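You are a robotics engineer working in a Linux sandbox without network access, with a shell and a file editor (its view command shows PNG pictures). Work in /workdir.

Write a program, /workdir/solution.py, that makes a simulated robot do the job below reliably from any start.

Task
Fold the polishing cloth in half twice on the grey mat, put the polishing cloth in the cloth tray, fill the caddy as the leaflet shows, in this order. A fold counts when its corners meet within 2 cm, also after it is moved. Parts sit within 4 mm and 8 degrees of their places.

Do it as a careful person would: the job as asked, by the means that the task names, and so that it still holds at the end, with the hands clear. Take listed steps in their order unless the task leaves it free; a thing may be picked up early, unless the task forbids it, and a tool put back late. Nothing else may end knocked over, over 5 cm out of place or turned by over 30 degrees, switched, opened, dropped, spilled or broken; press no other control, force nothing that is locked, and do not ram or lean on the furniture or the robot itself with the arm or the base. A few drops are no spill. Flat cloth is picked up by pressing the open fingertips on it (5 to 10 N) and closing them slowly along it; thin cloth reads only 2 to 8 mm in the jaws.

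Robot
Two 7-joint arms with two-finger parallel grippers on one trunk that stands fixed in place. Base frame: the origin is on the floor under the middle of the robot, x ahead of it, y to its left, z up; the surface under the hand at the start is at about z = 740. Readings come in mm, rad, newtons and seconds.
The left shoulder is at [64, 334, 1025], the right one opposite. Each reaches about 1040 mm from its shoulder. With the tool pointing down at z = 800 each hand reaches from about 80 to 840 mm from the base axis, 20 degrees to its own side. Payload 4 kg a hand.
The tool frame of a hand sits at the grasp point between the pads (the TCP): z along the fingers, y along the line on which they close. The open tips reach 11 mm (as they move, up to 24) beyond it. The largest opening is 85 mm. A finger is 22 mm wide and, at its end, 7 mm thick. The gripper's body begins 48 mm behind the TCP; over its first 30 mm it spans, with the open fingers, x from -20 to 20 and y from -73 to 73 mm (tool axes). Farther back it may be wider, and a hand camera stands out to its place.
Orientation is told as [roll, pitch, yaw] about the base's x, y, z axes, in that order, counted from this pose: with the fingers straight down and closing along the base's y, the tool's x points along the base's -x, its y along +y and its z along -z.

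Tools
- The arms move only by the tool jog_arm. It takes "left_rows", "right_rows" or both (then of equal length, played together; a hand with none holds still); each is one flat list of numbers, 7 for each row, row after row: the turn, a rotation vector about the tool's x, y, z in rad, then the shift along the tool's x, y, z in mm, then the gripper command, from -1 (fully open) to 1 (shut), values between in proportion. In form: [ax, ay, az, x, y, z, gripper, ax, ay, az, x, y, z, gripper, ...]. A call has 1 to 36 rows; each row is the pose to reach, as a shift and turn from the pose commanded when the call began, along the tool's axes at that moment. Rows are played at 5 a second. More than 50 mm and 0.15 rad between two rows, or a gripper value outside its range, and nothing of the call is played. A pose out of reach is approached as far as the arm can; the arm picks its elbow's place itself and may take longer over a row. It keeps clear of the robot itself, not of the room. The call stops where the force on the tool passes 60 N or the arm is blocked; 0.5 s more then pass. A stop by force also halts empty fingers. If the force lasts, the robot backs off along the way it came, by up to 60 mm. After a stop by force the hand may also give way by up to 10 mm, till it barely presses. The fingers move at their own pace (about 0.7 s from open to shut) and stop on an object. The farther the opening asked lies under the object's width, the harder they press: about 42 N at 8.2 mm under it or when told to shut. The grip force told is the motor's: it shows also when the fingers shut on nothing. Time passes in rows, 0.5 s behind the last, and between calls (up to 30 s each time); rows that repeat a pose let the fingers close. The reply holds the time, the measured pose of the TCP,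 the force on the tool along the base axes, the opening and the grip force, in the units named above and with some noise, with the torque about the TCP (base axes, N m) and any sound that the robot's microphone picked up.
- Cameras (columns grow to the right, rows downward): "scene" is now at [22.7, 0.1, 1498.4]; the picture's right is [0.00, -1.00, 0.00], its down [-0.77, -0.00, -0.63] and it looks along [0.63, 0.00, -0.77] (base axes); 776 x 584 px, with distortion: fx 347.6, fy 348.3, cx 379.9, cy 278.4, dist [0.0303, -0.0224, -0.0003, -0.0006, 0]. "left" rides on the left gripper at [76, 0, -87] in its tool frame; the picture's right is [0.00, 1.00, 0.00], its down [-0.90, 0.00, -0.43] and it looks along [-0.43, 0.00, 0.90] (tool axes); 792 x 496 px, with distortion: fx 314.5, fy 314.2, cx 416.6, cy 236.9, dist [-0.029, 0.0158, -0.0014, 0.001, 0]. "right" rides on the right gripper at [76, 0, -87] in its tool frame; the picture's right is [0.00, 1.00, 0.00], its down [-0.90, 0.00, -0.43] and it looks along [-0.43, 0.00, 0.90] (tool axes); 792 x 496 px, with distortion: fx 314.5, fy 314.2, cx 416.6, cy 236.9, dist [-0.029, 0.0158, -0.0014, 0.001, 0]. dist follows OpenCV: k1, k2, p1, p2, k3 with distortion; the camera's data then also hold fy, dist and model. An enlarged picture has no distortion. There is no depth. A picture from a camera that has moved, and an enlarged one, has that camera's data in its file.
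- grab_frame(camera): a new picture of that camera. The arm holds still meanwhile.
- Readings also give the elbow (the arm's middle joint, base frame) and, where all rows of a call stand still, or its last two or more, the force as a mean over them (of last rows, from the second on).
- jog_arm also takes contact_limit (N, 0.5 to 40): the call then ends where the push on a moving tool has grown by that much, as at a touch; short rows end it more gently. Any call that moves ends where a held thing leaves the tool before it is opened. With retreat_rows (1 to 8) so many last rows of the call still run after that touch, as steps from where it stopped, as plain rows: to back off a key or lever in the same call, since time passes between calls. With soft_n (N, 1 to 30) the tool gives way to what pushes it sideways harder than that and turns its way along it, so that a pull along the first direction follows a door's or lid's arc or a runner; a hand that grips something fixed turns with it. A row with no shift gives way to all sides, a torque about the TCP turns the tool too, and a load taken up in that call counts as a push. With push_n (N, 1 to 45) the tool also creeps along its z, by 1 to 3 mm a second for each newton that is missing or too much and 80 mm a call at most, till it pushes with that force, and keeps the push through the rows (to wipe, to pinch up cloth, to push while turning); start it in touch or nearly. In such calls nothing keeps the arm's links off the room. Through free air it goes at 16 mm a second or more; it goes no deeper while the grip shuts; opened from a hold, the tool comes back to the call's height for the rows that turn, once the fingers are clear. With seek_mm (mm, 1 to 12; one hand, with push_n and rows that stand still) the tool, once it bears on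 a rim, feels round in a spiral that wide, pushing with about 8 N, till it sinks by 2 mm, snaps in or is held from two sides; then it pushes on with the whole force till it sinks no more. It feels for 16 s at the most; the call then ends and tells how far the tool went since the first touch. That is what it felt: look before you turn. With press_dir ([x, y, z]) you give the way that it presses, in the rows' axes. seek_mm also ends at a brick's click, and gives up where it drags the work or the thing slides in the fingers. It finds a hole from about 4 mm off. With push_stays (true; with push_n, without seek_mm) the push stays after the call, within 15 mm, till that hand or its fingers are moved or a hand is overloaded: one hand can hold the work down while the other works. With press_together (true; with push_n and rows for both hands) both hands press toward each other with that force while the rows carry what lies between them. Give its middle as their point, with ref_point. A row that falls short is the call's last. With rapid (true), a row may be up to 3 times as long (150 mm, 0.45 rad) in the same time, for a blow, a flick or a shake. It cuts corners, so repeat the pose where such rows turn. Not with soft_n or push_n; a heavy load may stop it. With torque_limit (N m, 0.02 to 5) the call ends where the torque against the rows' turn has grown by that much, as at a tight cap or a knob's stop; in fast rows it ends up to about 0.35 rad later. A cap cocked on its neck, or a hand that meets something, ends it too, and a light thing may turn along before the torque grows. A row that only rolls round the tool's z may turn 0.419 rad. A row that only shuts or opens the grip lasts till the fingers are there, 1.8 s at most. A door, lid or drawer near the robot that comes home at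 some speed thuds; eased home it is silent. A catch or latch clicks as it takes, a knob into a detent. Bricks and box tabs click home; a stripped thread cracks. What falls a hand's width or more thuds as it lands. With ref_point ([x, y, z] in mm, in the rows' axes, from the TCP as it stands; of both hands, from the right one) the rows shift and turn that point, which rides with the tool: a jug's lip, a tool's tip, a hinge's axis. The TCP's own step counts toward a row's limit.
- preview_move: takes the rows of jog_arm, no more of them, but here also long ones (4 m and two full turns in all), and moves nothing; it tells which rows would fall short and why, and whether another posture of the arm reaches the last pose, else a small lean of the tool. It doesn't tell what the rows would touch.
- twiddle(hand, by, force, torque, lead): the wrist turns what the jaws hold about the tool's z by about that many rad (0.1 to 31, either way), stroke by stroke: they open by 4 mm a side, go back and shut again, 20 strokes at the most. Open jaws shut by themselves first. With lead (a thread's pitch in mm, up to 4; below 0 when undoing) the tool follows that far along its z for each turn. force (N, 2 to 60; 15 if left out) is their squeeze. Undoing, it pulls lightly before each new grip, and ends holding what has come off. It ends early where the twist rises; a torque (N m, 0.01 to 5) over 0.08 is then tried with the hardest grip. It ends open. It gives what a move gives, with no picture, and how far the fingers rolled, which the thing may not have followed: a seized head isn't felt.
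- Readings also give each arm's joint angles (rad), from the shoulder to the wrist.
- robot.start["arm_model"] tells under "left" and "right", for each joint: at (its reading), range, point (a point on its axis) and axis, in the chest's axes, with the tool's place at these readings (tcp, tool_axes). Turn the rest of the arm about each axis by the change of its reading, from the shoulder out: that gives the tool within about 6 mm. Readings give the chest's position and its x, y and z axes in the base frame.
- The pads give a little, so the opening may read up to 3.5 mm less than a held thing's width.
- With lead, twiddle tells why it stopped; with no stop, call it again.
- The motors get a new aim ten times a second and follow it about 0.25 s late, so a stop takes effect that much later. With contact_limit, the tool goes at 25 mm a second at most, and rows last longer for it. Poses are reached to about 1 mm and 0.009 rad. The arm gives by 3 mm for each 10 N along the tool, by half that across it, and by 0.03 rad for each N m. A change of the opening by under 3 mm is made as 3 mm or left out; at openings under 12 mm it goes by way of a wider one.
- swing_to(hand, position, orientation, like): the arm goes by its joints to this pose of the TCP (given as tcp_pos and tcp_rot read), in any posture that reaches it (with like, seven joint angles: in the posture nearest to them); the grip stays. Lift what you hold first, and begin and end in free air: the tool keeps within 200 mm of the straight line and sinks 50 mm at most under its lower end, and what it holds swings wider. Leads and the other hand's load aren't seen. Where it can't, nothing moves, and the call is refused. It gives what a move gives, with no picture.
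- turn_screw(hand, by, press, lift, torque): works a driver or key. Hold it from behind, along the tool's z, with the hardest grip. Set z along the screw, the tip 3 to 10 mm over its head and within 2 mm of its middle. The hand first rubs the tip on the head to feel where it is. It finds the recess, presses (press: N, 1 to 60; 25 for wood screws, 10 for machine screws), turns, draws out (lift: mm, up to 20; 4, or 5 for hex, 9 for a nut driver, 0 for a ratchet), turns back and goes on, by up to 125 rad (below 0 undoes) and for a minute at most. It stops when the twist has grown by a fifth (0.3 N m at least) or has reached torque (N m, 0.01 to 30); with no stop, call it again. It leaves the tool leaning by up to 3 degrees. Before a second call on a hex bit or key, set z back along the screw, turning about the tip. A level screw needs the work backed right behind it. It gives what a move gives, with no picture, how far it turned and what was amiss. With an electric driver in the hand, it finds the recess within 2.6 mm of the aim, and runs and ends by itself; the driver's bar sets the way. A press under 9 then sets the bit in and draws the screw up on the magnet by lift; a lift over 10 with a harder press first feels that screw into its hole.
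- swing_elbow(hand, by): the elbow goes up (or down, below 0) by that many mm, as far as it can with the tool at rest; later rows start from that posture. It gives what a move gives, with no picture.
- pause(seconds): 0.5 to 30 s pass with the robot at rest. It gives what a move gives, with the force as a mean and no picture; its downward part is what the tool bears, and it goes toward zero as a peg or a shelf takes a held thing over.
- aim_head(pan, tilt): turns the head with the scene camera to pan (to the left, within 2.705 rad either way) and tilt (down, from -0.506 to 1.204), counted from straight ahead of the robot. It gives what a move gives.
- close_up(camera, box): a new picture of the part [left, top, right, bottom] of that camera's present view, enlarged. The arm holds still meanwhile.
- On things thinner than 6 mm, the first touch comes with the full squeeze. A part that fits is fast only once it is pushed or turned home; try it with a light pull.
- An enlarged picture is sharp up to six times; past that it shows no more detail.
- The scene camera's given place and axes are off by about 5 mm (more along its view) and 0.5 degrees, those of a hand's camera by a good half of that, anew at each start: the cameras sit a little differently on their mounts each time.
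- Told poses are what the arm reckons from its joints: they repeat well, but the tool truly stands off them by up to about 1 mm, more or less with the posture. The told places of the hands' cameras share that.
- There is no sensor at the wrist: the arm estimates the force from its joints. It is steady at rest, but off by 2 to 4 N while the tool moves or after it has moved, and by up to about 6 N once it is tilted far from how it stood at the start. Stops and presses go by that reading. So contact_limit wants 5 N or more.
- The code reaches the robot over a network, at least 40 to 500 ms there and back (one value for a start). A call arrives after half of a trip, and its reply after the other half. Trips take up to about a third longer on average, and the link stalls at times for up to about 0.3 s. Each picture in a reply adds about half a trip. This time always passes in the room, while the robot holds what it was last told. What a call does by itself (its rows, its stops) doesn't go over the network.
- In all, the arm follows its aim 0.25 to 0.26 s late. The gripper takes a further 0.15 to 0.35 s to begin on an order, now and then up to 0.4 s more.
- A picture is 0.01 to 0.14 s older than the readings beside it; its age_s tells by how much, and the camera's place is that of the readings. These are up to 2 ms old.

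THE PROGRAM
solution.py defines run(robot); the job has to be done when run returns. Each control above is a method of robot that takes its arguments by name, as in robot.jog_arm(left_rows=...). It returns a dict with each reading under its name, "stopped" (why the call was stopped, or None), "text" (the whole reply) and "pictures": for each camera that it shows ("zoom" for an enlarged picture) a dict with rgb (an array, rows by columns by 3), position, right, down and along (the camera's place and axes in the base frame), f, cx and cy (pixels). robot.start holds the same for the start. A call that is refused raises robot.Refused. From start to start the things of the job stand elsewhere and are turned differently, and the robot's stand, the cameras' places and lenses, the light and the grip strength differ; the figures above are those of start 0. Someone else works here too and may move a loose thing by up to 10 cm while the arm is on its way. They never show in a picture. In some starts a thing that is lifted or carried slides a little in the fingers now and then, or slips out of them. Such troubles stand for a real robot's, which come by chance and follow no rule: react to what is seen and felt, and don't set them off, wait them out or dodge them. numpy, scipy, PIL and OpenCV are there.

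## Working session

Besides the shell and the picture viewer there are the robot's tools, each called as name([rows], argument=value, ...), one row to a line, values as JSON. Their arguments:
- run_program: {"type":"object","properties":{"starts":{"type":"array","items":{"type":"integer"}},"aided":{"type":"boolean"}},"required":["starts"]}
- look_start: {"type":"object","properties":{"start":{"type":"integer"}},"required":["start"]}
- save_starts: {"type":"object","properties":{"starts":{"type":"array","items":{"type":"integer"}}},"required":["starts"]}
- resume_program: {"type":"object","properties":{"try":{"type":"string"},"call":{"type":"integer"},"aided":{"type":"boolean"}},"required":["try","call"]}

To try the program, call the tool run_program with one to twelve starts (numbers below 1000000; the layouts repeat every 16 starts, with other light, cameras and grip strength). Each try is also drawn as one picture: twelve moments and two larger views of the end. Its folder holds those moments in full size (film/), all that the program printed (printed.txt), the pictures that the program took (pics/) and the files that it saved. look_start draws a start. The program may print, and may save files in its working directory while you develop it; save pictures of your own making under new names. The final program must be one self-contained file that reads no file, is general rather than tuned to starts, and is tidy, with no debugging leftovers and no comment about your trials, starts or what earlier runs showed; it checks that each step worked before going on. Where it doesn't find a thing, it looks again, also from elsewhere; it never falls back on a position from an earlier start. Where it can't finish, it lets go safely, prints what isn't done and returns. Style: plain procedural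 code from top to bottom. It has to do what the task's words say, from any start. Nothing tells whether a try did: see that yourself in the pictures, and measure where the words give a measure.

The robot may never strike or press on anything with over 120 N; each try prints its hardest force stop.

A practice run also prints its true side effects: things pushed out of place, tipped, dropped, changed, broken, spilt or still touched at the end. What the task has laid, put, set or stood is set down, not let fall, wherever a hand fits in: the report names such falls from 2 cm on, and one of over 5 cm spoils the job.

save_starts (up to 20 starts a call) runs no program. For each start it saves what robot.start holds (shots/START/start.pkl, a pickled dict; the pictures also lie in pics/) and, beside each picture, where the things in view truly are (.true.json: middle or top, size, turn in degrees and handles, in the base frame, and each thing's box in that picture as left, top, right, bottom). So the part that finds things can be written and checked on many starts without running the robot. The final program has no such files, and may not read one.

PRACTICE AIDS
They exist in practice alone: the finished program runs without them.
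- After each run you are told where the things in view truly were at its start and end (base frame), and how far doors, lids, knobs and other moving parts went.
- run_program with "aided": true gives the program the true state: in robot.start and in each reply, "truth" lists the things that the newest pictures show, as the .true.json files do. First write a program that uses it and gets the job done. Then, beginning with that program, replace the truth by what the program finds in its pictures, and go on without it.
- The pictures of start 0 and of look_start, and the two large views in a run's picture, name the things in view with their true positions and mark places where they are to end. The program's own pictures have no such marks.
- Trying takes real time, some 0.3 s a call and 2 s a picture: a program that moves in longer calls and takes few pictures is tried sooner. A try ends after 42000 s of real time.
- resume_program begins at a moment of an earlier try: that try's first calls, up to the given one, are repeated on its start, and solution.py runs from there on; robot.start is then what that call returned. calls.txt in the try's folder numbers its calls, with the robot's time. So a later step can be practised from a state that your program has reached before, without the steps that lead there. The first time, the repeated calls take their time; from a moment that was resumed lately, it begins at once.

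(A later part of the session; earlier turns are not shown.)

View /workdir/view/scene_0.png

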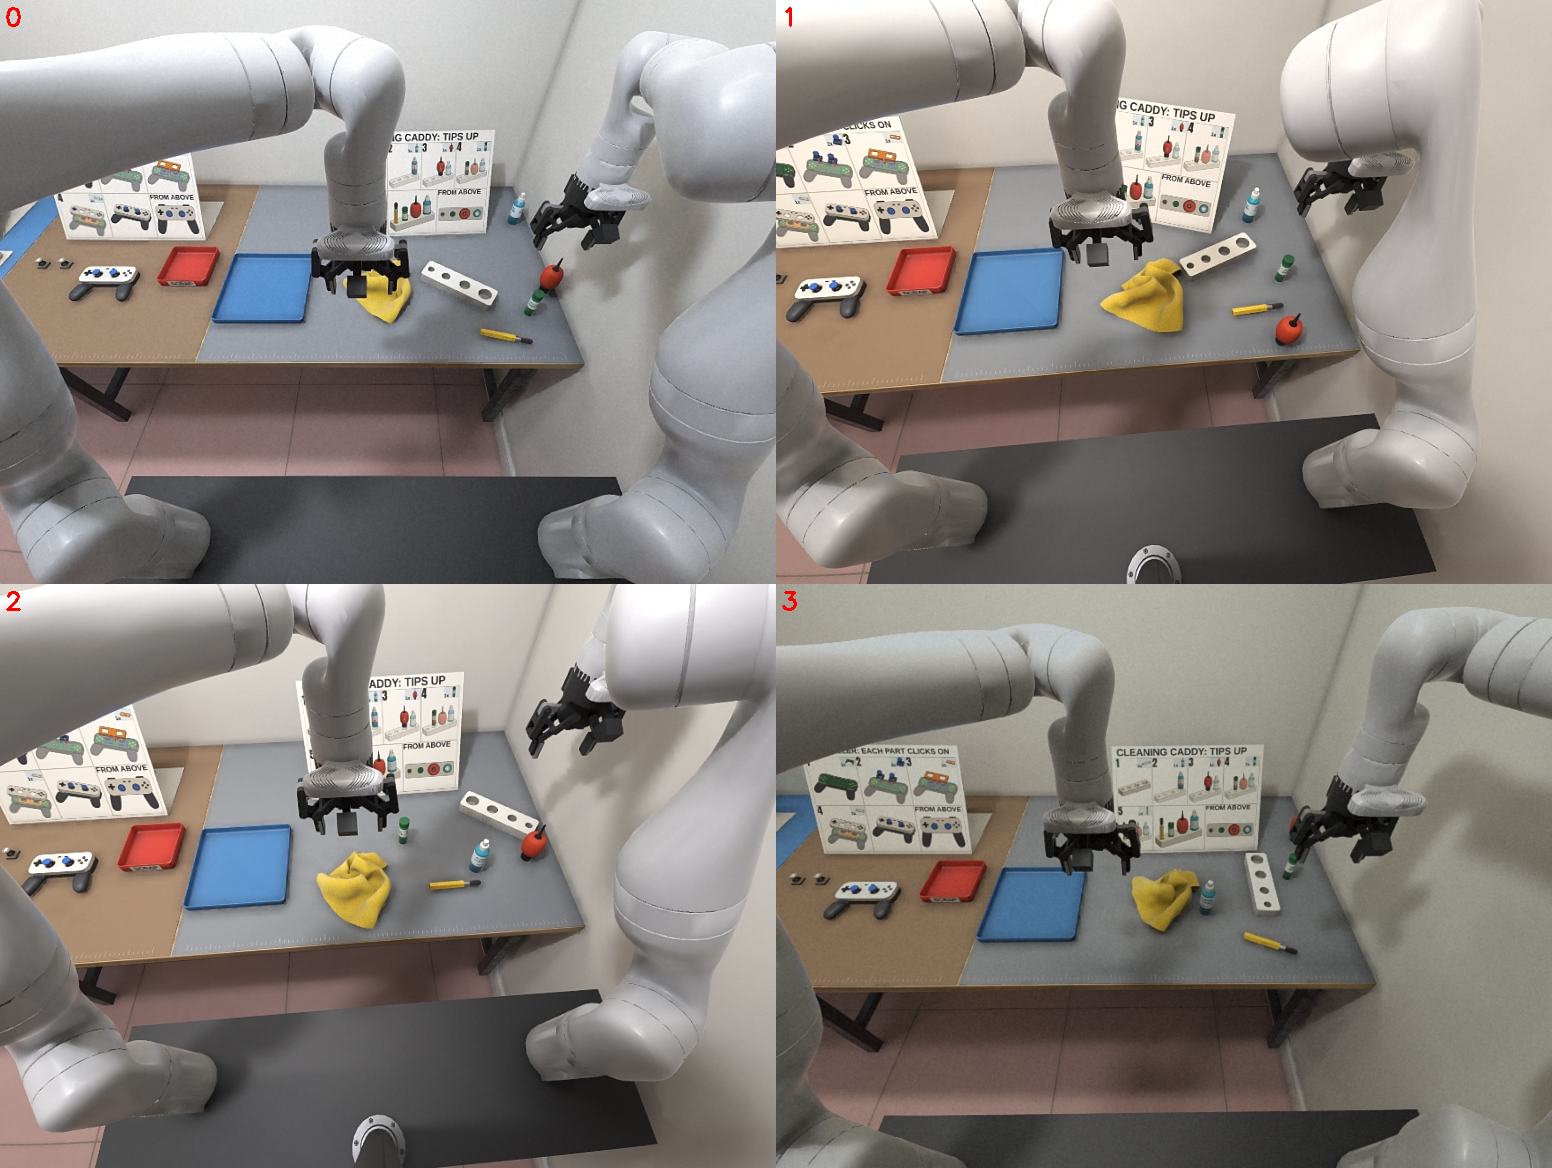

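View /workdir/view/scene_1.png

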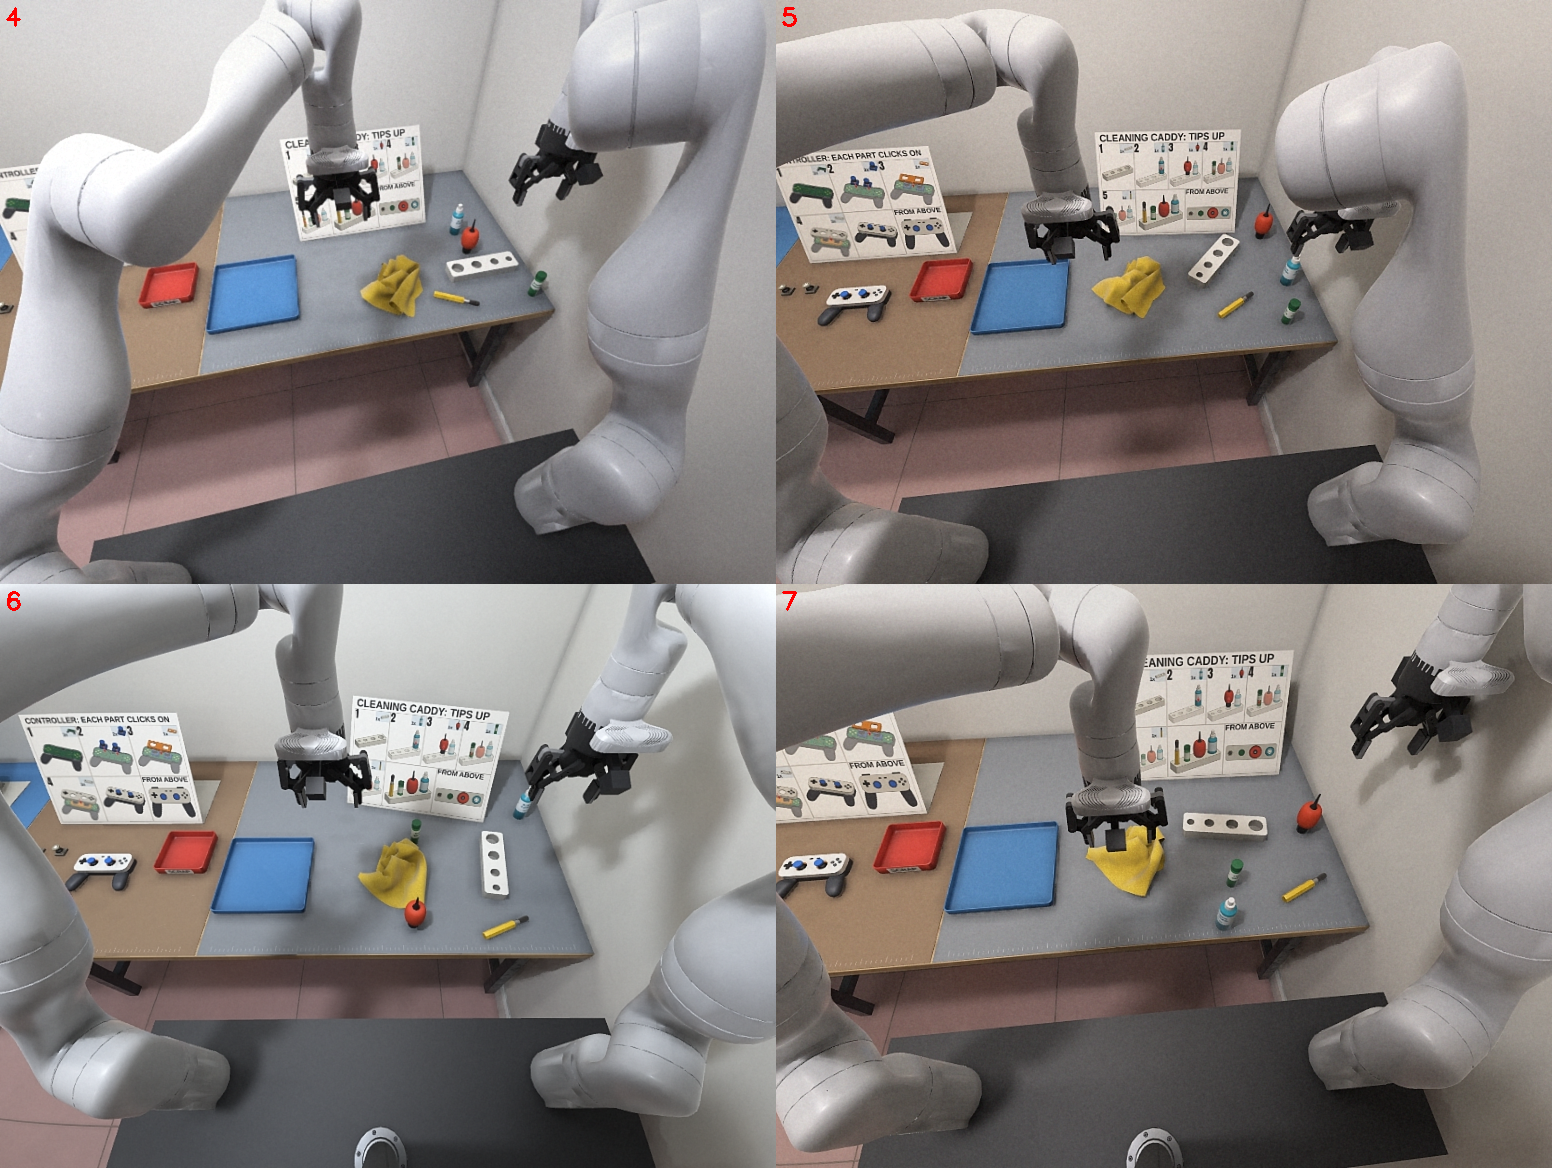

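View /workdir/view/scene_2.png

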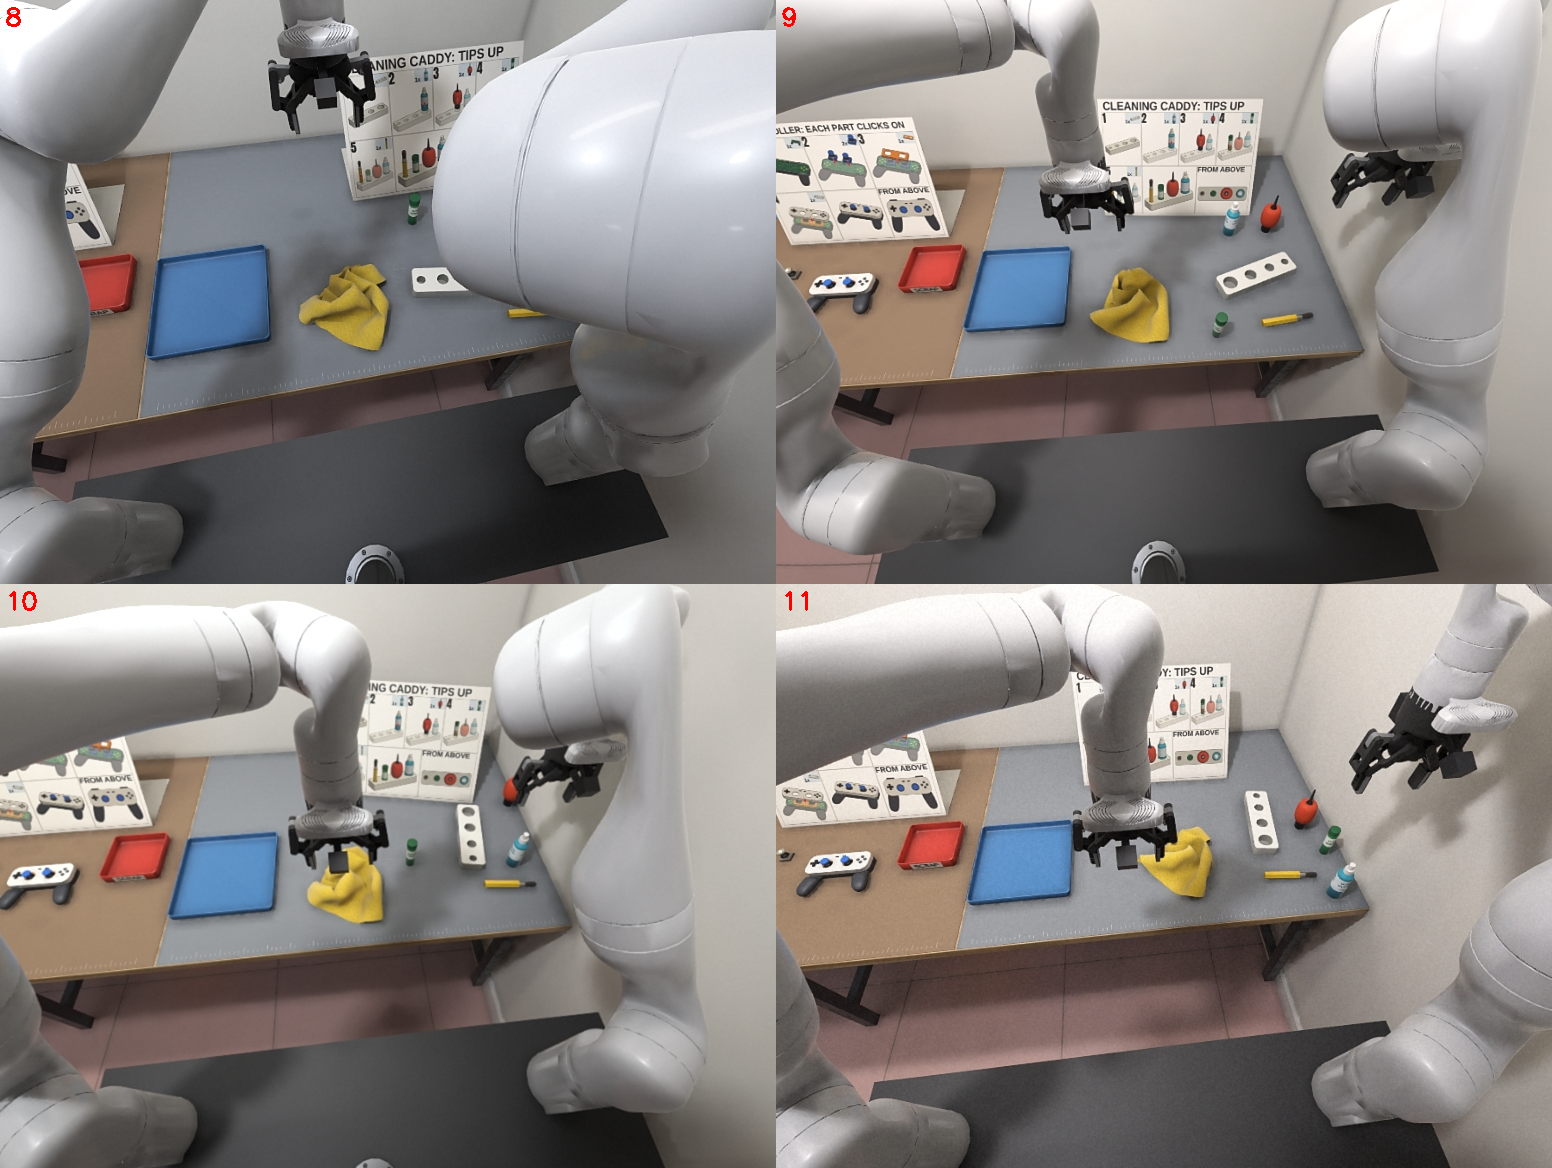

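View /workdir/view/scene_3.png

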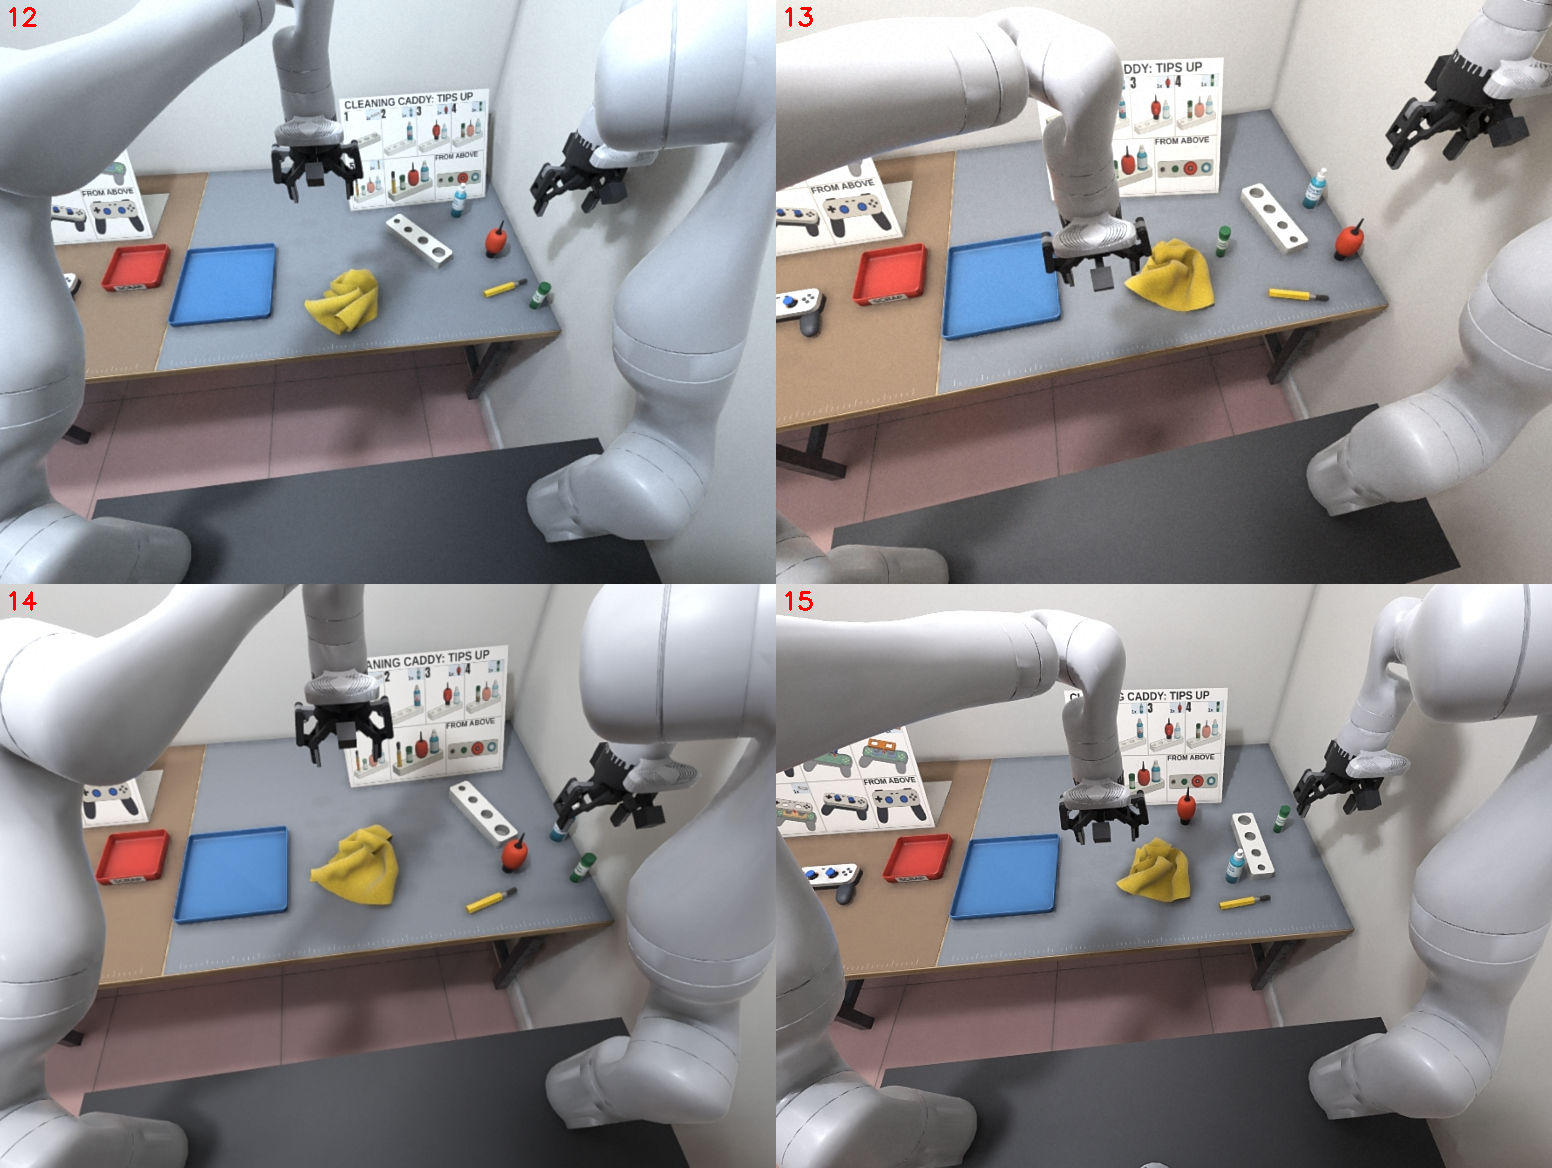

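```bash
cd /workdir && cat > dev/truth.py <<'EOF'
import json, glob, pickle, numpy as np, sys
def truth(i):
    T={}
    for c in ('scene','left','right'):
        for t in json.load(open(f'/workdir/shots/{i}/pics/000_{c}.true.json'))['things']:
            T.setdefault(t['name'],t)
    return T
if __name__=='__main__':
  for i in range(16):
    T=truth(i); s=pickle.load(open(f'shots/{i}/start.pkl','rb'))
    print('==',i,'L',s['left_tcp_pos'],'R',s['right_tcp_pos'],'chest',s['chest position'], s['head pan, tilt'])
    for n,t in T.items():
        print('   ',n,{k:(np.round(v).astype(int).tolist() if k not in('lies_open',) else v) for k,v in t.items() if k not in('name','box','corners','foot_top_z')})
EOF
python3 dev/truth.py
```

```text
== 0 L [375.3, 22.4, 1057.4] R [511.5, -362.3, 1023.5] chest [0.1, -0.0, 1024.8] [0.0, 0.883]
    polishing cloth {'centre': [626, -17, 757], 'top_z': 796, 'own_corners': [[721, -24, 747], [672, -97, 741], [537, -4, 741], [664, 80, 741]], 'lies_open': 0.26}
    grey mat {'top': [748, -35, 740], 'size': [910, 690], 'yaw': -90}
    tray {'top': [618, 300, 744], 'size': [224, 224], 'yaw': -90}
    four-hole caddy {'centre': [623, -223, 754], 'size': [58, 204, 28], 'yaw': 147, 'tilt': 0}
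    cleaner bottle {'centre': [902, -445, 796], 'size': [34, 34, 112], 'yaw': 73, 'tilt': 0}
    dust blower {'centre': [618, -462, 804], 'size': [50, 50, 128], 'yaw': 132, 'tilt': 0}
    swab tube {'centre': [542, -399, 782], 'size': [25, 25, 84], 'yaw': 159, 'tilt': 0}
    lens brush {'centre': [465, -322, 748], 'size': [16, 18, 125], 'yaw': 77, 'tilt': 90}
== 1 L [374.0, 40.8, 1047.0] R [485.5, -376.0, 998.3] chest [0.1, -0.1, 1024.9] [-0.082, 0.977]
    polishing cloth {'centre': [484, -39, 759], 'top_z': 797, 'own_corners': [[577, -45, 747], [541, -118, 747], [396, -44, 741], [453, 78, 741]], 'lies_open': 0.27}
    grey mat {'top': [648, -35, 740], 'size': [910, 690], 'yaw': -90}
    tray {'top': [518, 300, 744], 'size': [224, 224], 'yaw': -90}
    four-hole caddy {'centre': [572, -216, 754], 'size': [58, 204, 28], 'yaw': -157, 'tilt': 0}
    cleaner bottle {'centre': [709, -330, 796], 'size': [34, 34, 112], 'yaw': 71, 'tilt': 0}
    dust blower {'centre': [333, -321, 804], 'size': [50, 50, 128], 'yaw': 40, 'tilt': 0}
    swab tube {'centre': [501, -363, 782], 'size': [25, 25, 84], 'yaw': 31, 'tilt': 0}
    lens brush {'centre': [415, -286, 748], 'size': [16, 18, 125], 'yaw': 94, 'tilt': 90}
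    cloth tray {'centre': [518, 300, 751], 'size': [230, 230, 22], 'yaw': -90, 'tilt': 0}
== 2 L [376.1, 11.4, 1052.8] R [511.5, -371.7, 1063.7] chest [0.1, 0.0, 1024.6] [-0.073, 0.988]
    polishing cloth {'centre': [443, 14, 758], 'top_z': 798, 'own_corners': [[539, 14, 746], [496, -63, 741], [356, 20, 741], [477, 101, 745]], 'lies_open': 0.26}
    grey mat {'top': [648, -35, 740], 'size': [910, 690], 'yaw': -90}
    tray {'top': [518, 300, 744], 'size': [224, 224], 'yaw': -90}
    four-hole caddy {'centre': [623, -372, 754], 'size': [58, 204, 28], 'yaw': -38, 'tilt': 0}
    cleaner bottle {'centre': [471, -281, 796], 'size': [34, 34, 112], 'yaw': 3, 'tilt': 0}
    dust blower {'centre': [493, -416, 804], 'size': [50, 50, 128], 'yaw': 100, 'tilt': 0}
    swab tube {'centre': [567, -108, 782], 'size': [25, 25, 84], 'yaw': -90, 'tilt': 0}
    lens brush {'centre': [423, -219, 748], 'size': [16, 18, 125], 'yaw': 91, 'tilt': 90}
    cloth tray {'centre': [518, 300, 751], 'size': [230, 230, 22], 'yaw': -90, 'tilt': 0}
== 3 L [449.7, 96.1, 1056.0] R [458.8, -291.9, 1075.9] chest [0.0, 0.1, 1024.6] [-0.009, 0.799]
    polishing cloth {'centre': [644, -39, 760], 'top_z': 801, 'own_corners': [[731, -46, 746], [662, -112, 741], [558, -4, 741], [709, 45, 743]], 'lies_open': 0.24}
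    grey mat {'top': [748, -35, 740], 'size': [910, 690], 'yaw': -90}
    tray {'top': [618, 300, 744], 'size': [224, 224], 'yaw': -90}
    four-hole caddy {'centre': [678, -294, 754], 'size': [58, 204, 28], 'yaw': -92, 'tilt': 0}
    cleaner bottle {'centre': [596, -136, 796], 'size': [34, 34, 112], 'yaw': -25, 'tilt': 0}
    dust blower {'centre': [868, -440, 804], 'size': [50, 50, 128], 'yaw': 87, 'tilt': 0}
    swab tube {'centre': [712, -376, 782], 'size': [25, 25, 84], 'yaw': -160, 'tilt': 0}
    lens brush {'centre': [493, -279, 748], 'size': [16, 18, 125], 'yaw': 68, 'tilt': 90}
    cloth tray {'centre': [618, 300, 751], 'size': [230, 230, 22], 'yaw': -90, 'tilt': 0}
== 4 L [540.9, -51.9, 1071.7] R [507.6, -444.5, 1084.9] chest [0.1, 0.0, 1024.8] [-0.209, 0.867]
    polishing cloth {'centre': [616, -192, 761], 'top_z': 800, 'own_corners': [[698, -164, 752], [664, -240, 741], [502, -212, 741], [618, -86, 741]], 'lies_open': 0.24}
    grey mat {'top': [798, -135, 740], 'size': [910, 690], 'yaw': -90}
    tray {'top': [668, 200, 744], 'size': [224, 224], 'yaw': -90}
    four-hole caddy {'centre': [624, -451, 754], 'size': [58, 204, 28], 'yaw': 1, 'tilt': 0}
    cleaner bottle {'centre': [797, -432, 796], 'size': [34, 34, 112], 'yaw': -145, 'tilt': 0}
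    dust blower {'centre': [705, -439, 804], 'size': [50, 50, 128], 'yaw': -94, 'tilt': 0}
    swab tube {'centre': [510, -555, 782], 'size': [25, 25, 84], 'yaw': -35, 'tilt': 0}
    lens brush {'centre': [530, -341, 748], 'size': [16, 18, 125], 'yaw': 62, 'tilt': 90}
    cloth tray {'centre': [668, 200, 751], 'size': [230, 230, 22], 'yaw': -90, 'tilt': 0}
== 5 L [450.9, 91.0, 1058.5] R [473.4, -375.2, 1002.9] chest [-0.1, 0.0, 1024.7] [-0.103, 0.874]
    polishing cloth {'centre': [625, -4, 758], 'top_z': 794, 'own_corners': [[704, 17, 750], [672, -60, 741], [512, -16, 741], [623, 120, 741]], 'lies_open': 0.24}
    grey mat {'top': [748, -35, 740], 'size': [910, 690], 'yaw': -90}
    tray {'top': [618, 300, 744], 'size': [224, 224], 'yaw': -90}
    four-hole caddy {'centre': [684, -239, 754], 'size': [58, 204, 28], 'yaw': -132, 'tilt': 0}
    cleaner bottle {'centre': [594, -427, 796], 'size': [34, 34, 112], 'yaw': -114, 'tilt': 0}
    dust blower {'centre': [781, -407, 804], 'size': [50, 50, 128], 'yaw': -48, 'tilt': 0}
    swab tube {'centre': [467, -383, 782], 'size': [25, 25, 84], 'yaw': 51, 'tilt': 0}
    lens brush {'centre': [528, -268, 748], 'size': [16, 18, 125], 'yaw': 121, 'tilt': 90}
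    cloth tray {'centre': [618, 300, 751], 'size': [230, 230, 22], 'yaw': -90, 'tilt': 0}
== 6 L [451.2, 85.4, 1080.5] R [445.1, -312.1, 1093.7] chest [0.1, -0.1, 1024.8] [-0.003, 0.949]
    polishing cloth {'centre': [527, -50, 759], 'top_z': 800, 'own_corners': [[617, -13, 744], [589, -94, 741], [423, -75, 741], [511, 58, 742]], 'lies_open': 0.27}
    grey mat {'top': [648, -35, 740], 'size': [910, 690], 'yaw': -90}
    tray {'top': [518, 300, 744], 'size': [224, 224], 'yaw': -90}
    four-hole caddy {'centre': [543, -305, 754], 'size': [58, 204, 28], 'yaw': -98, 'tilt': 0}
    cleaner bottle {'centre': [731, -423, 796], 'size': [34, 34, 112], 'yaw': 19, 'tilt': 0}
    dust blower {'centre': [376, -82, 804], 'size': [50, 50, 128], 'yaw': -70, 'tilt': 0}
    swab tube {'centre': [631, -100, 782], 'size': [25, 25, 84], 'yaw': -140, 'tilt': 0}
    lens brush {'centre': [364, -304, 748], 'size': [16, 18, 125], 'yaw': 113, 'tilt': 90}
    cloth tray {'centre': [518, 300, 751], 'size': [230, 230, 22], 'yaw': -90, 'tilt': 0}
== 7 L [375.8, 16.2, 1013.6] R [463.6, -421.8, 1081.4] chest [-0.0, 0.2, 1025.0] [-0.094, 0.997]
    polishing cloth {'centre': [526, 1, 758], 'top_z': 797, 'own_corners': [[611, 1, 743], [557, -70, 742], [436, 12, 741], [528, 118, 741]], 'lies_open': 0.24}
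    grey mat {'top': [648, -35, 740], 'size': [910, 690], 'yaw': -90}
    tray {'top': [518, 300, 744], 'size': [224, 224], 'yaw': -90}
    four-hole caddy {'centre': [581, -228, 754], 'size': [58, 204, 28], 'yaw': 171, 'tilt': 0}
    cleaner bottle {'centre': [330, -181, 796], 'size': [34, 34, 112], 'yaw': -71, 'tilt': 0}
    dust blower {'centre': [566, -425, 804], 'size': [50, 50, 128], 'yaw': -157, 'tilt': 0}
    swab tube {'centre': [428, -218, 782], 'size': [25, 25, 84], 'yaw': -147, 'tilt': 0}
    lens brush {'centre': [401, -381, 748], 'size': [16, 18, 125], 'yaw': 116, 'tilt': 90}
    cloth tray {'centre': [518, 300, 751], 'size': [230, 230, 22], 'yaw': -90, 'tilt': 0}
== 8 L [542.6, -33.3, 1089.0] R [315.5, -335.2, 1047.3] chest [-0.1, -0.0, 1024.8] [-0.192, 1.021]
    polishing cloth {'centre': [412, -34, 760], 'top_z': 803, 'own_corners': [[500, -40, 747], [452, -116, 741], [325, -32, 741], [425, 73, 741]], 'lies_open': 0.24}
    grey mat {'top': [598, -85, 740], 'size': [910, 690], 'yaw': -90}
    tray {'top': [468, 250, 744], 'size': [224, 224], 'yaw': -90}
    four-hole caddy {'centre': [412, -268, 754], 'size': [58, 204, 28], 'yaw': 172, 'tilt': 0}
    cleaner bottle {'centre': [476, -525, 796], 'size': [34, 34, 112], 'yaw': -143, 'tilt': 0}
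    dust blower {'centre': [633, -353, 804], 'size': [50, 50, 128], 'yaw': -52, 'tilt': 0}
    swab tube {'centre': [603, -209, 782], 'size': [25, 25, 84], 'yaw': 22, 'tilt': 0}
    lens brush {'centre': [318, -409, 748], 'size': [16, 18, 125], 'yaw': 84, 'tilt': 90}
    caddy leaflet {'centre': [789, -287, 873], 'size': [420, 193, 265], 'yaw': -89, 'tilt': 0}
== 9 L [452.6, 80.8, 1029.8] R [472.8, -411.8, 1038.5] chest [-0.1, 0.1, 1024.9] [-0.07, 0.972]
    polishing cloth {'centre': [455, 22, 759], 'top_z': 803, 'own_corners': [[541, 63, 747], [518, -21, 741], [366, -10, 741], [432, 128, 745]], 'lies_open': 0.27}
    grey mat {'top': [648, -35, 740], 'size': [910, 690], 'yaw': -90}
    tray {'top': [518, 300, 744], 'size': [224, 224], 'yaw': -90}
    four-hole caddy {'centre': [509, -289, 754], 'size': [58, 204, 28], 'yaw': 20, 'tilt': 0}
    cleaner bottle {'centre': [670, -252, 796], 'size': [34, 34, 112], 'yaw': 63, 'tilt': 0}
    dust blower {'centre': [672, -358, 804], 'size': [50, 50, 128], 'yaw': -29, 'tilt': 0}
    swab tube {'centre': [361, -166, 782], 'size': [25, 25, 84], 'yaw': 105, 'tilt': 0}
    lens brush {'centre': [385, -339, 748], 'size': [16, 18, 125], 'yaw': 96, 'tilt': 90}
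    cloth tray {'centre': [518, 300, 751], 'size': [230, 230, 22], 'yaw': -90, 'tilt': 0}
== 10 L [376.0, 8.1, 1023.5] R [502.2, -387.9, 998.6] chest [-0.2, 0.1, 1024.8] [-0.103, 0.944]
    polishing cloth {'centre': [512, 8, 758], 'top_z': 795, 'own_corners': [[602, 45, 748], [571, -37, 741], [412, -29, 741], [503, 107, 745]], 'lies_open': 0.27}
    grey mat {'top': [698, -35, 740], 'size': [910, 690], 'yaw': -90}
    tray {'top': [568, 300, 744], 'size': [224, 224], 'yaw': -90}
    four-hole caddy {'centre': [621, -320, 754], 'size': [58, 204, 28], 'yaw': -100, 'tilt': 0}
    cleaner bottle {'centre': [534, -412, 796], 'size': [34, 34, 112], 'yaw': 64, 'tilt': 0}
    dust blower {'centre': [741, -466, 804], 'size': [50, 50, 128], 'yaw': -146, 'tilt': 0}
    swab tube {'centre': [559, -151, 782], 'size': [25, 25, 84], 'yaw': 5, 'tilt': 0}
    lens brush {'centre': [467, -383, 748], 'size': [16, 18, 125], 'yaw': 84, 'tilt': 90}
    cloth tray {'centre': [568, 300, 751], 'size': [230, 230, 22], 'yaw': -90, 'tilt': 0}
== 11 L [375.9, -6.3, 1039.6] R [431.3, -421.8, 1094.7] chest [0.0, 0.1, 1024.8] [-0.117, 0.93]
    polishing cloth {'centre': [580, -143, 759], 'top_z': 798, 'own_corners': [[667, -138, 748], [622, -206, 741], [493, -136, 741], [590, -27, 741]], 'lies_open': 0.23}
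    grey mat {'top': [748, -85, 740], 'size': [910, 690], 'yaw': -90}
    tray {'top': [618, 250, 744], 'size': [224, 224], 'yaw': -90}
    four-hole caddy {'centre': [676, -361, 754], 'size': [58, 204, 28], 'yaw': 83, 'tilt': 0}
    cleaner bottle {'centre': [447, -476, 796], 'size': [34, 34, 112], 'yaw': 16, 'tilt': 0}
    dust blower {'centre': [660, -467, 804], 'size': [50, 50, 128], 'yaw': 33, 'tilt': 0}
    swab tube {'centre': [569, -499, 782], 'size': [25, 25, 84], 'yaw': -175, 'tilt': 0}
    lens brush {'centre': [504, -390, 748], 'size': [16, 18, 125], 'yaw': 84, 'tilt': 90}
== 12 L [542.5, 26.9, 1071.5] R [497.4, -413.9, 1037.5] chest [0.0, -0.0, 1024.9] [-0.106, 0.913]
    polishing cloth {'centre': [531, -3, 763], 'top_z': 800, 'own_corners': [[602, 21, 757], [569, -65, 741], [445, 12, 741], [533, 108, 743]], 'lies_open': 0.22}
    grey mat {'top': [748, -35, 740], 'size': [910, 690], 'yaw': -90}
    tray {'top': [618, 300, 744], 'size': [224, 224], 'yaw': -90}
    four-hole caddy {'centre': [708, -204, 754], 'size': [58, 204, 28], 'yaw': 126, 'tilt': 0}
    cleaner bottle {'centre': [813, -341, 796], 'size': [34, 34, 112], 'yaw': -93, 'tilt': 0}
    dust blower {'centre': [644, -396, 804], 'size': [50, 50, 128], 'yaw': -154, 'tilt': 0}
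    swab tube {'centre': [471, -452, 782], 'size': [25, 25, 84], 'yaw': -99, 'tilt': 0}
    lens brush {'centre': [529, -400, 748], 'size': [16, 18, 125], 'yaw': 104, 'tilt': 90}
    cloth tray {'centre': [618, 300, 751], 'size': [230, 230, 22], 'yaw': -90, 'tilt': 0}
== 13 L [376.6, -13.5, 995.6] R [412.5, -503.4, 1093.5] chest [0.1, 0.0, 1024.9] [-0.204, 0.979]
    polishing cloth {'centre': [519, -161, 759], 'top_z': 798, 'own_corners': [[606, -150, 752], [581, -222, 742], [439, -176, 741], [517, -57, 742]], 'lies_open': 0.24}
    grey mat {'top': [698, -135, 740], 'size': [910, 690], 'yaw': -90}
    tray {'top': [568, 200, 744], 'size': [224, 224], 'yaw': -90}
    four-hole caddy {'centre': [618, -433, 754], 'size': [58, 204, 28], 'yaw': -78, 'tilt': 0}
    cleaner bottle {'centre': [652, -546, 796], 'size': [34, 34, 112], 'yaw': 134, 'tilt': 0}
    dust blower {'centre': [486, -547, 804], 'size': [50, 50, 128], 'yaw': -171, 'tilt': 0}
    swab tube {'centre': [551, -285, 782], 'size': [25, 25, 84], 'yaw': -48, 'tilt': 0}
    lens brush {'centre': [405, -412, 748], 'size': [16, 18, 125], 'yaw': 71, 'tilt': 90}
    cloth tray {'centre': [568, 200, 751], 'size': [230, 230, 22], 'yaw': -90, 'tilt': 0}
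== 14 L [542.8, -18.3, 1068.9] R [417.8, -407.7, 993.2] chest [0.2, 0.2, 1024.8] [-0.124, 0.949]
    polishing cloth {'centre': [563, -33, 759], 'top_z': 796, 'own_corners': [[649, -15, 743], [618, -108, 742], [484, -33, 741], [527, 87, 741]], 'lies_open': 0.28}
    grey mat {'top': [698, -85, 740], 'size': [910, 690], 'yaw': -90}
    tray {'top': [568, 250, 744], 'size': [224, 224], 'yaw': -90}
    four-hole caddy {'centre': [666, -343, 754], 'size': [58, 204, 28], 'yaw': 112, 'tilt': 0}
    cleaner bottle {'centre': [579, -508, 796], 'size': [34, 34, 112], 'yaw': 113, 'tilt': 0}
    dust blower {'centre': [503, -362, 804], 'size': [50, 50, 128], 'yaw': 32, 'tilt': 0}
    swab tube {'centre': [458, -501, 782], 'size': [25, 25, 84], 'yaw': 83, 'tilt': 0}
    lens brush {'centre': [427, -301, 748], 'size': [16, 18, 125], 'yaw': 107, 'tilt': 90}
    cloth tray {'centre': [568, 250, 751], 'size': [230, 230, 22], 'yaw': -90, 'tilt': 0}
== 15 L [458.4, 37.3, 992.1] R [493.8, -385.9, 984.2] chest [-0.2, 0.0, 1024.8] [-0.105, 0.927]
    polishing cloth {'centre': [548, -61, 758], 'top_z': 798, 'own_corners': [[627, -19, 746], [628, -106, 741], [474, -89, 741], [516, 40, 743]], 'lies_open': 0.24}
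    grey mat {'top': [698, -35, 740], 'size': [910, 690], 'yaw': -90}
    tray {'top': [568, 300, 744], 'size': [224, 224], 'yaw': -90}
    four-hole caddy {'centre': [602, -316, 754], 'size': [58, 204, 28], 'yaw': -89, 'tilt': 0}
    cleaner bottle {'centre': [510, -247, 796], 'size': [34, 34, 112], 'yaw': -87, 'tilt': 0}
    dust blower {'centre': [711, -158, 804], 'size': [50, 50, 128], 'yaw': -52, 'tilt': 0}
    swab tube {'centre': [657, -406, 782], 'size': [25, 25, 84], 'yaw': 143, 'tilt': 0}
    lens brush {'centre': [438, -262, 748], 'size': [16, 18, 125], 'yaw': 96, 'tilt': 90}
    cloth tray {'centre': [568, 300, 751], 'size': [230, 230, 22], 'yaw': -90, 'tilt': 0}
```

```bash
cd /workdir && cat > solution.py <<'EOF'
import numpy as np, pickle, time
from scipy.spatial.transform import Rotation as Rot
R0=np.diag([-1.,1,-1])
def run(robot):
    log=[]
    def show(n,r):
        print('---',n,list(r.get('pictures',{}).keys()),r.get('stopped')); print(r['text']); log.append((n,r)); return r
    s=robot.start
    rows=[]
    for k in range(1,9): rows+= [0,0,0, 0, 40*k, -8*k, -1]
    r=show('jog',robot.jog_arm(left_rows=rows))
    print(r.keys())
    r=show('frame',robot.grab_frame(camera='scene'))
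    r=show('zoom',robot.close_up(camera='scene',box=[340,120,510,248]))
    r=show('prev',robot.preview_move(right_rows=[0,0,0,-400,-100,200,-1, 0,0,0,-600,-100,200,-1]))
    r=show('head',robot.aim_head(pan=-0.15,tilt=0.75))
    r=show('zoom',robot.close_up(camera='scene',box=[330,220,590,415]))
    r=show('pause',robot.pause(seconds=1))
    pickle.dump(log,open('log.pkl','wb'))
EOF
```

```text
(no output)
```

run_program(starts=[0], aided=true)

```text
start 0: the program ran to its end; ended at 8 s after 7 calls; force stops 0; side effects: none; picture: runs/002_start0/film.png
truly, at the start (base frame, mm): polishing cloth middle [626.0, -17.0, 757.0], its own corners [[721.0, -24.0, 747.0], [672.0, -97.0, 741.0], [537.0, -4.0, 741.0], [664.0, 80.0, 741.0]], 26% lying open; grey mat top [748.0, -35.0, 740.0], turned -90.0 degrees; tray top [618.0, 300.0, 744.0], turned -90.0 degrees; four-hole caddy middle [623.0, -223.0, 754.0], turned 147.0 degrees; cleaner bottle middle [902.0, -445.0, 796.0], turned 73.0 degrees; dust blower middle [618.0, -462.0, 804.0], turned 132.0 degrees; swab tube middle [542.0, -399.0, 782.0], turned 159.0 degrees; lens brush middle [465.0, -322.0, 748.0], turned 77.0 degrees
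truly, at the end (base frame, mm): polishing cloth middle [626.0, -17.0, 757.0], its own corners [[721.0, -24.0, 747.0], [672.0, -97.0, 741.0], [537.0, -4.0, 741.0], [664.0, 80.0, 741.0]], 26% lying open; grey mat top [748.0, -35.0, 740.0], turned -90.0 degrees; tray top [618.0, 300.0, 744.0], turned -90.0 degrees; four-hole caddy middle [623.0, -223.0, 754.0], turned 147.0 degrees; cleaner bottle middle [902.0, -445.0, 796.0], turned 73.0 degrees; dust blower middle [618.0, -462.0, 804.0], turned 132.0 degrees; swab tube middle [542.0, -399.0, 782.0], turned 159.0 degrees; lens brush middle [465.0, -322.0, 748.0], turned 77.0 degrees
: [[1.0, 0.0001, 0.0], [-0.0001, 1.0, 0.0], [0.0, 0.0, 1.0]]
head pan, tilt: [0.0, 0.883]
dict_keys(['stopped', 'text', 'clock', 'left_tcp_pos', 'left_tcp_rot', 'left_wrist_force', 'left_ft_torque', 'left_gripper_width', 'left_finger_force', 'left_joint angles', 'left_elbow', 'right_tcp_pos', 'right_tcp_rot', 'right_wrist_force', 'right_ft_torque', 'right_gripper_width', 'right_finger_force', 'right_joint angles', 'right_elbow', "left joints allow a turn about the tool's z of", 'chest position', 'chest axes', 'head pan, tilt', 'truth', 'pictures'])
--- frame ['scene'] None
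taken
--- zoom ['zoom'] None
4.58 times; it has an f, cx and cy of its own
--- prev [] None
right hand would fall short: row 1, 2 (row 1: joint 4 at its end (1 is at the shoulder); short by 165.0 mm and 0.0 rad; no clear posture reaches the last pose from here)
--- head [] None
clock: 6.2
left_tcp_pos: [375.1, 342.4, 1121.6]
left_tcp_rot: [0.0, 0.0, 0.0]
left_wrist_force: [0.2, -1.3, -0.3]
left_ft_torque: [0.16, 0.04, 0.02]
left_gripper_width: 85.2
left_finger_force: 0.1
left_joint angles: [-1.178, 0.552, -1.855, 1.588, 0.532, 1.703, 2.498]
left_elbow: [130.1, 534.1, 1385.8]
right_tcp_pos: [511.6, -362.1, 1023.5]
right_tcp_rot: [0.0, -0.002, 0.004]
right_wrist_force: [0.6, 0.2, -0.4]
right_ft_torque: [0.03, 0.11, -0.05]
right_gripper_width: 85.2
right_finger_force: 0.1
right_joint angles: [0.51, 0.449, 0.894, 1.504, -0.354, 1.356, -2.728]
right_elbow: [227.0, -245.1, 1401.9]
chest position: [0.1, -0.0, 1024.8]
chest axes: [[1.0, 0.0, 0.0], [0.0, 1.0, 0.0], [0.0, 0.0, 1.0]]
head pan, tilt: [-0.15, 0.752]
--- zoom ['zoom'] None
3.00 times; it has an f, cx and cy of its own
--- pause [] None
clock: 7.9
left_tcp_pos: [375.1, 342.4, 1121.6]
left_tcp_rot: [0.0, 0.0, 0.0]
left_wrist_force: [0.0, -1.3, -0.4]
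left_mean force: [0.2, -1.2, -0.36]
left_ft_torque: [0.16, 0.02, 0.02]
left_gripper_width: 85.2
left_finger_force: 0.0
left_joint angles: [-1.178, 0.552, -1.855, 1.588, 0.532, 1.703, 2.498]
left_elbow: [130.1, 534.1, 1385.8]
right_tcp_pos: [511.6, -362.0, 1023.5]
right_tcp_rot: [0.0, -0.002, 0.004]
right_wrist_force: [0.4, 0.3, -0.4]
right_mean force: [0.52, 0.22, -0.35]
right_ft_torque: [0.01, 0.07, -0.05]
right_gripper_width: 85.2
right_finger_force: 0.2
right_joint angles: [0.51, 0.449, 0.894, 1.504, -0.354, 1.356, -2.728]
right_elbow: [227.0, -245.1, 1401.9]
chest position: [0.1, -0.0, 1024.8]
chest axes: [[1.0, 0.0, 0.0], [0.0, 1.0, 0.0], [0.0, 0.0, 1.0]]
head pan, tilt: [-0.15, 0.752]
```

```bash
cd /workdir && ls -R runs/002_start0 && head -30 runs/002_start0/printed.txt && cat runs/002_start0/calls.txt; python3 -c "
import pickle
L=pickle.load(open('runs/002_start0/log.pkl','rb'))
for n,r in L: print(n, list(r.keys())[:3], {c:{k:v for k,v in p.items() if k!='rgb'} for c,p in r['pictures'].items()} if n=='zoom' else '')
print(L[0][1]['truth'])
"
```

```text
runs/002_start0:
calls.txt
film
film.png
log.pkl
pics
printed.txt
solution.py

runs/002_start0/film:
00_0s.png
01_0s.png
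02_0s.png
03_5s.png
04_5s.png
05_5s.png
06_5s.png
07_5s.png
08_5s.png
09_8s.png
10_8s.png
11_8s.png

runs/002_start0/pics:
000_left.json
000_left.png
000_right.json
000_right.png
000_scene.json
000_scene.png
002_scene.json
002_scene.png
003_zoom.json
003_zoom.png
006_zoom.json
006_zoom.png
--- jog [] None
clock: 4.7
left_tcp_pos: [375.0, 342.5, 1121.5]
left_tcp_rot: [-0.005, -0.002, -0.002]
left_wrist_force: [0.5, -1.6, -0.7]
left_ft_torque: [0.22, 0.09, 0.0]
left_gripper_width: 85.2
left_finger_force: 0.1
left_joint angles: [-1.183, 0.555, -1.859, 1.59, 0.531, 1.7, 2.499]
left_elbow: [128.9, 534.9, 1386.0]
right_tcp_pos: [511.5, -362.3, 1023.4]
right_tcp_rot: [0.0, -0.002, 0.004]
right_wrist_force: [0.5, 0.2, -0.4]
right_ft_torque: [0.02, 0.09, -0.04]
right_gripper_width: 85.2
right_finger_force: 0.0
right_joint angles: [0.508, 0.45, 0.894, 1.504, -0.354, 1.356, -2.726]
right_elbow: [227.0, -246.1, 1402.0]
left joints allow a turn about the tool's z of: [1.047, -6.109]
chest position: [0.1, -0.0, 1024.8]
chest axes: [[1.0, 0.0001, 0.0], [-0.0001, 1.0, 0.0], [0.0, 0.0, 1.0]]
head pan, tilt: [0.0, 0.883]
dict_keys(['stopped', 'text', 'clock', 'left_tcp_pos', 'left_tcp_rot', 'left_wrist_force', 'left_ft_torque', 'left_gripper_width', 'left_finger_force', 'left_joint angles', 'left_elbow', 'right_tcp_pos', 'right_tcp_rot', 'right_wrist_force', 'right_ft_torque', 'right_gripper_width', 'right_finger_force', 'right_joint angles', 'right_elbow', "left joints allow a turn about the tool's z of", 'chest position', 'chest axes', 'head pan, tilt', 'truth', 'pictures'])
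--- frame ['scene'] None
taken
--- zoom ['zoom'] None
4.58 times; it has an f, cx and cy of its own
--- prev [] None
right hand would fall short: row 1, 2 (row 1: joint 4 at its end (1 is at the shoulder); short by 165.0 mm and 0.0 rad; no clear posture reaches the last pose from here)
--- head [] None
1 4.7 s jog_arm
2 4.8 s grab_frame
3 4.9 s close_up
4 5.0 s preview_move
5 6.2 s aim_head
6 6.3 s close_up
7 7.9 s pause
jog ['stopped', 'text', 'clock'] 
frame ['stopped', 'text', 'taken'] 
zoom ['stopped', 'text', '4.58 times; it has an f, cx and cy of its own'] {'zoom': {'position': array([2.2700e+01, 1.0000e-01, 1.4984e+03]), 'right': array([ 5.e-04, -1.e+00,  0.e+00]), 'down': array([-7.728e-01, -4.000e-04, -6.347e-01]), 'along': array([ 6.347e-01,  3.000e-04, -7.728e-01]), 'f': 1591.5, 'cx': 182.4, 'cy': 720.5, 'age_s': 0.042}}
prev ['stopped', 'text', 'right hand would fall short'] 
head ['stopped', 'text', 'clock'] 
zoom ['stopped', 'text', '3.00 times; it has an f, cx and cy of its own'] {'zoom': {'position': array([  28.5,  -12.8, 1509.2]), 'right': array([-0.1502, -0.9886,  0.    ]), 'down': array([-0.6753,  0.1026, -0.7304]), 'along': array([ 0.7221, -0.1097, -0.683 ]), 'f': 1043.8, 'cx': 149.5, 'cy': 175.2, 'age_s': 0.04}}
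pause ['stopped', 'text', 'clock'] 
[{'name': 'polishing cloth', 'centre': [626.0, -17.0, 757.0], 'corners': [[721.0, -24.0, 747.0], [639.0, 93.0, 749.0], [504.0, -28.0, 751.0], [598.0, -92.0, 766.0]], 'top_z': 796.0, 'own_corners': [[721.0, -24.0, 747.0], [672.0, -97.0, 741.0], [537.0, -4.0, 741.0], [664.0, 80.0, 741.0]], 'lies_open': 0.26}, {'name': 'grey mat', 'top': [748.0, -35.0, 740.0], 'size': [910.0, 690.0], 'yaw': -90.0}, {'name': 'tray', 'top': [618.0, 300.0, 744.0], 'size': [224.0, 224.0], 'yaw': -90.0}, {'name': 'four-hole caddy', 'centre': [623.0, -223.0, 754.0], 'size': [58.0, 204.0, 28.0], 'yaw': 147.0, 'tilt': 0, 'foot_top_z': [740.0, 768.0]}, {'name': 'cleaner bottle', 'centre': [902.0, -445.0, 796.0], 'size': [34.0, 34.0, 112.0], 'yaw': 73.0, 'tilt': 0, 'foot_top_z': [740.0, 852.0]}, {'name': 'dust blower', 'centre': [618.0, -462.0, 804.0], 'size': [50.0, 50.0, 128.0], 'yaw': 132.0, 'tilt': 0, 'foot_top_z': [740.0, 868.0]}, {'name': 'swab tube', 'centre': [542.0, -399.0, 782.0], 'size': [25.0, 25.0, 84.0], 'yaw': 159.0, 'tilt': 0, 'foot_top_z': [740.0, 824.0]}, {'name': 'lens brush', 'centre': [465.0, -322.0, 748.0], 'size': [16.0, 18.0, 125.0], 'yaw': 77.0, 'tilt': 90, 'foot_top_z': [740.0, 756.0]}]
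```

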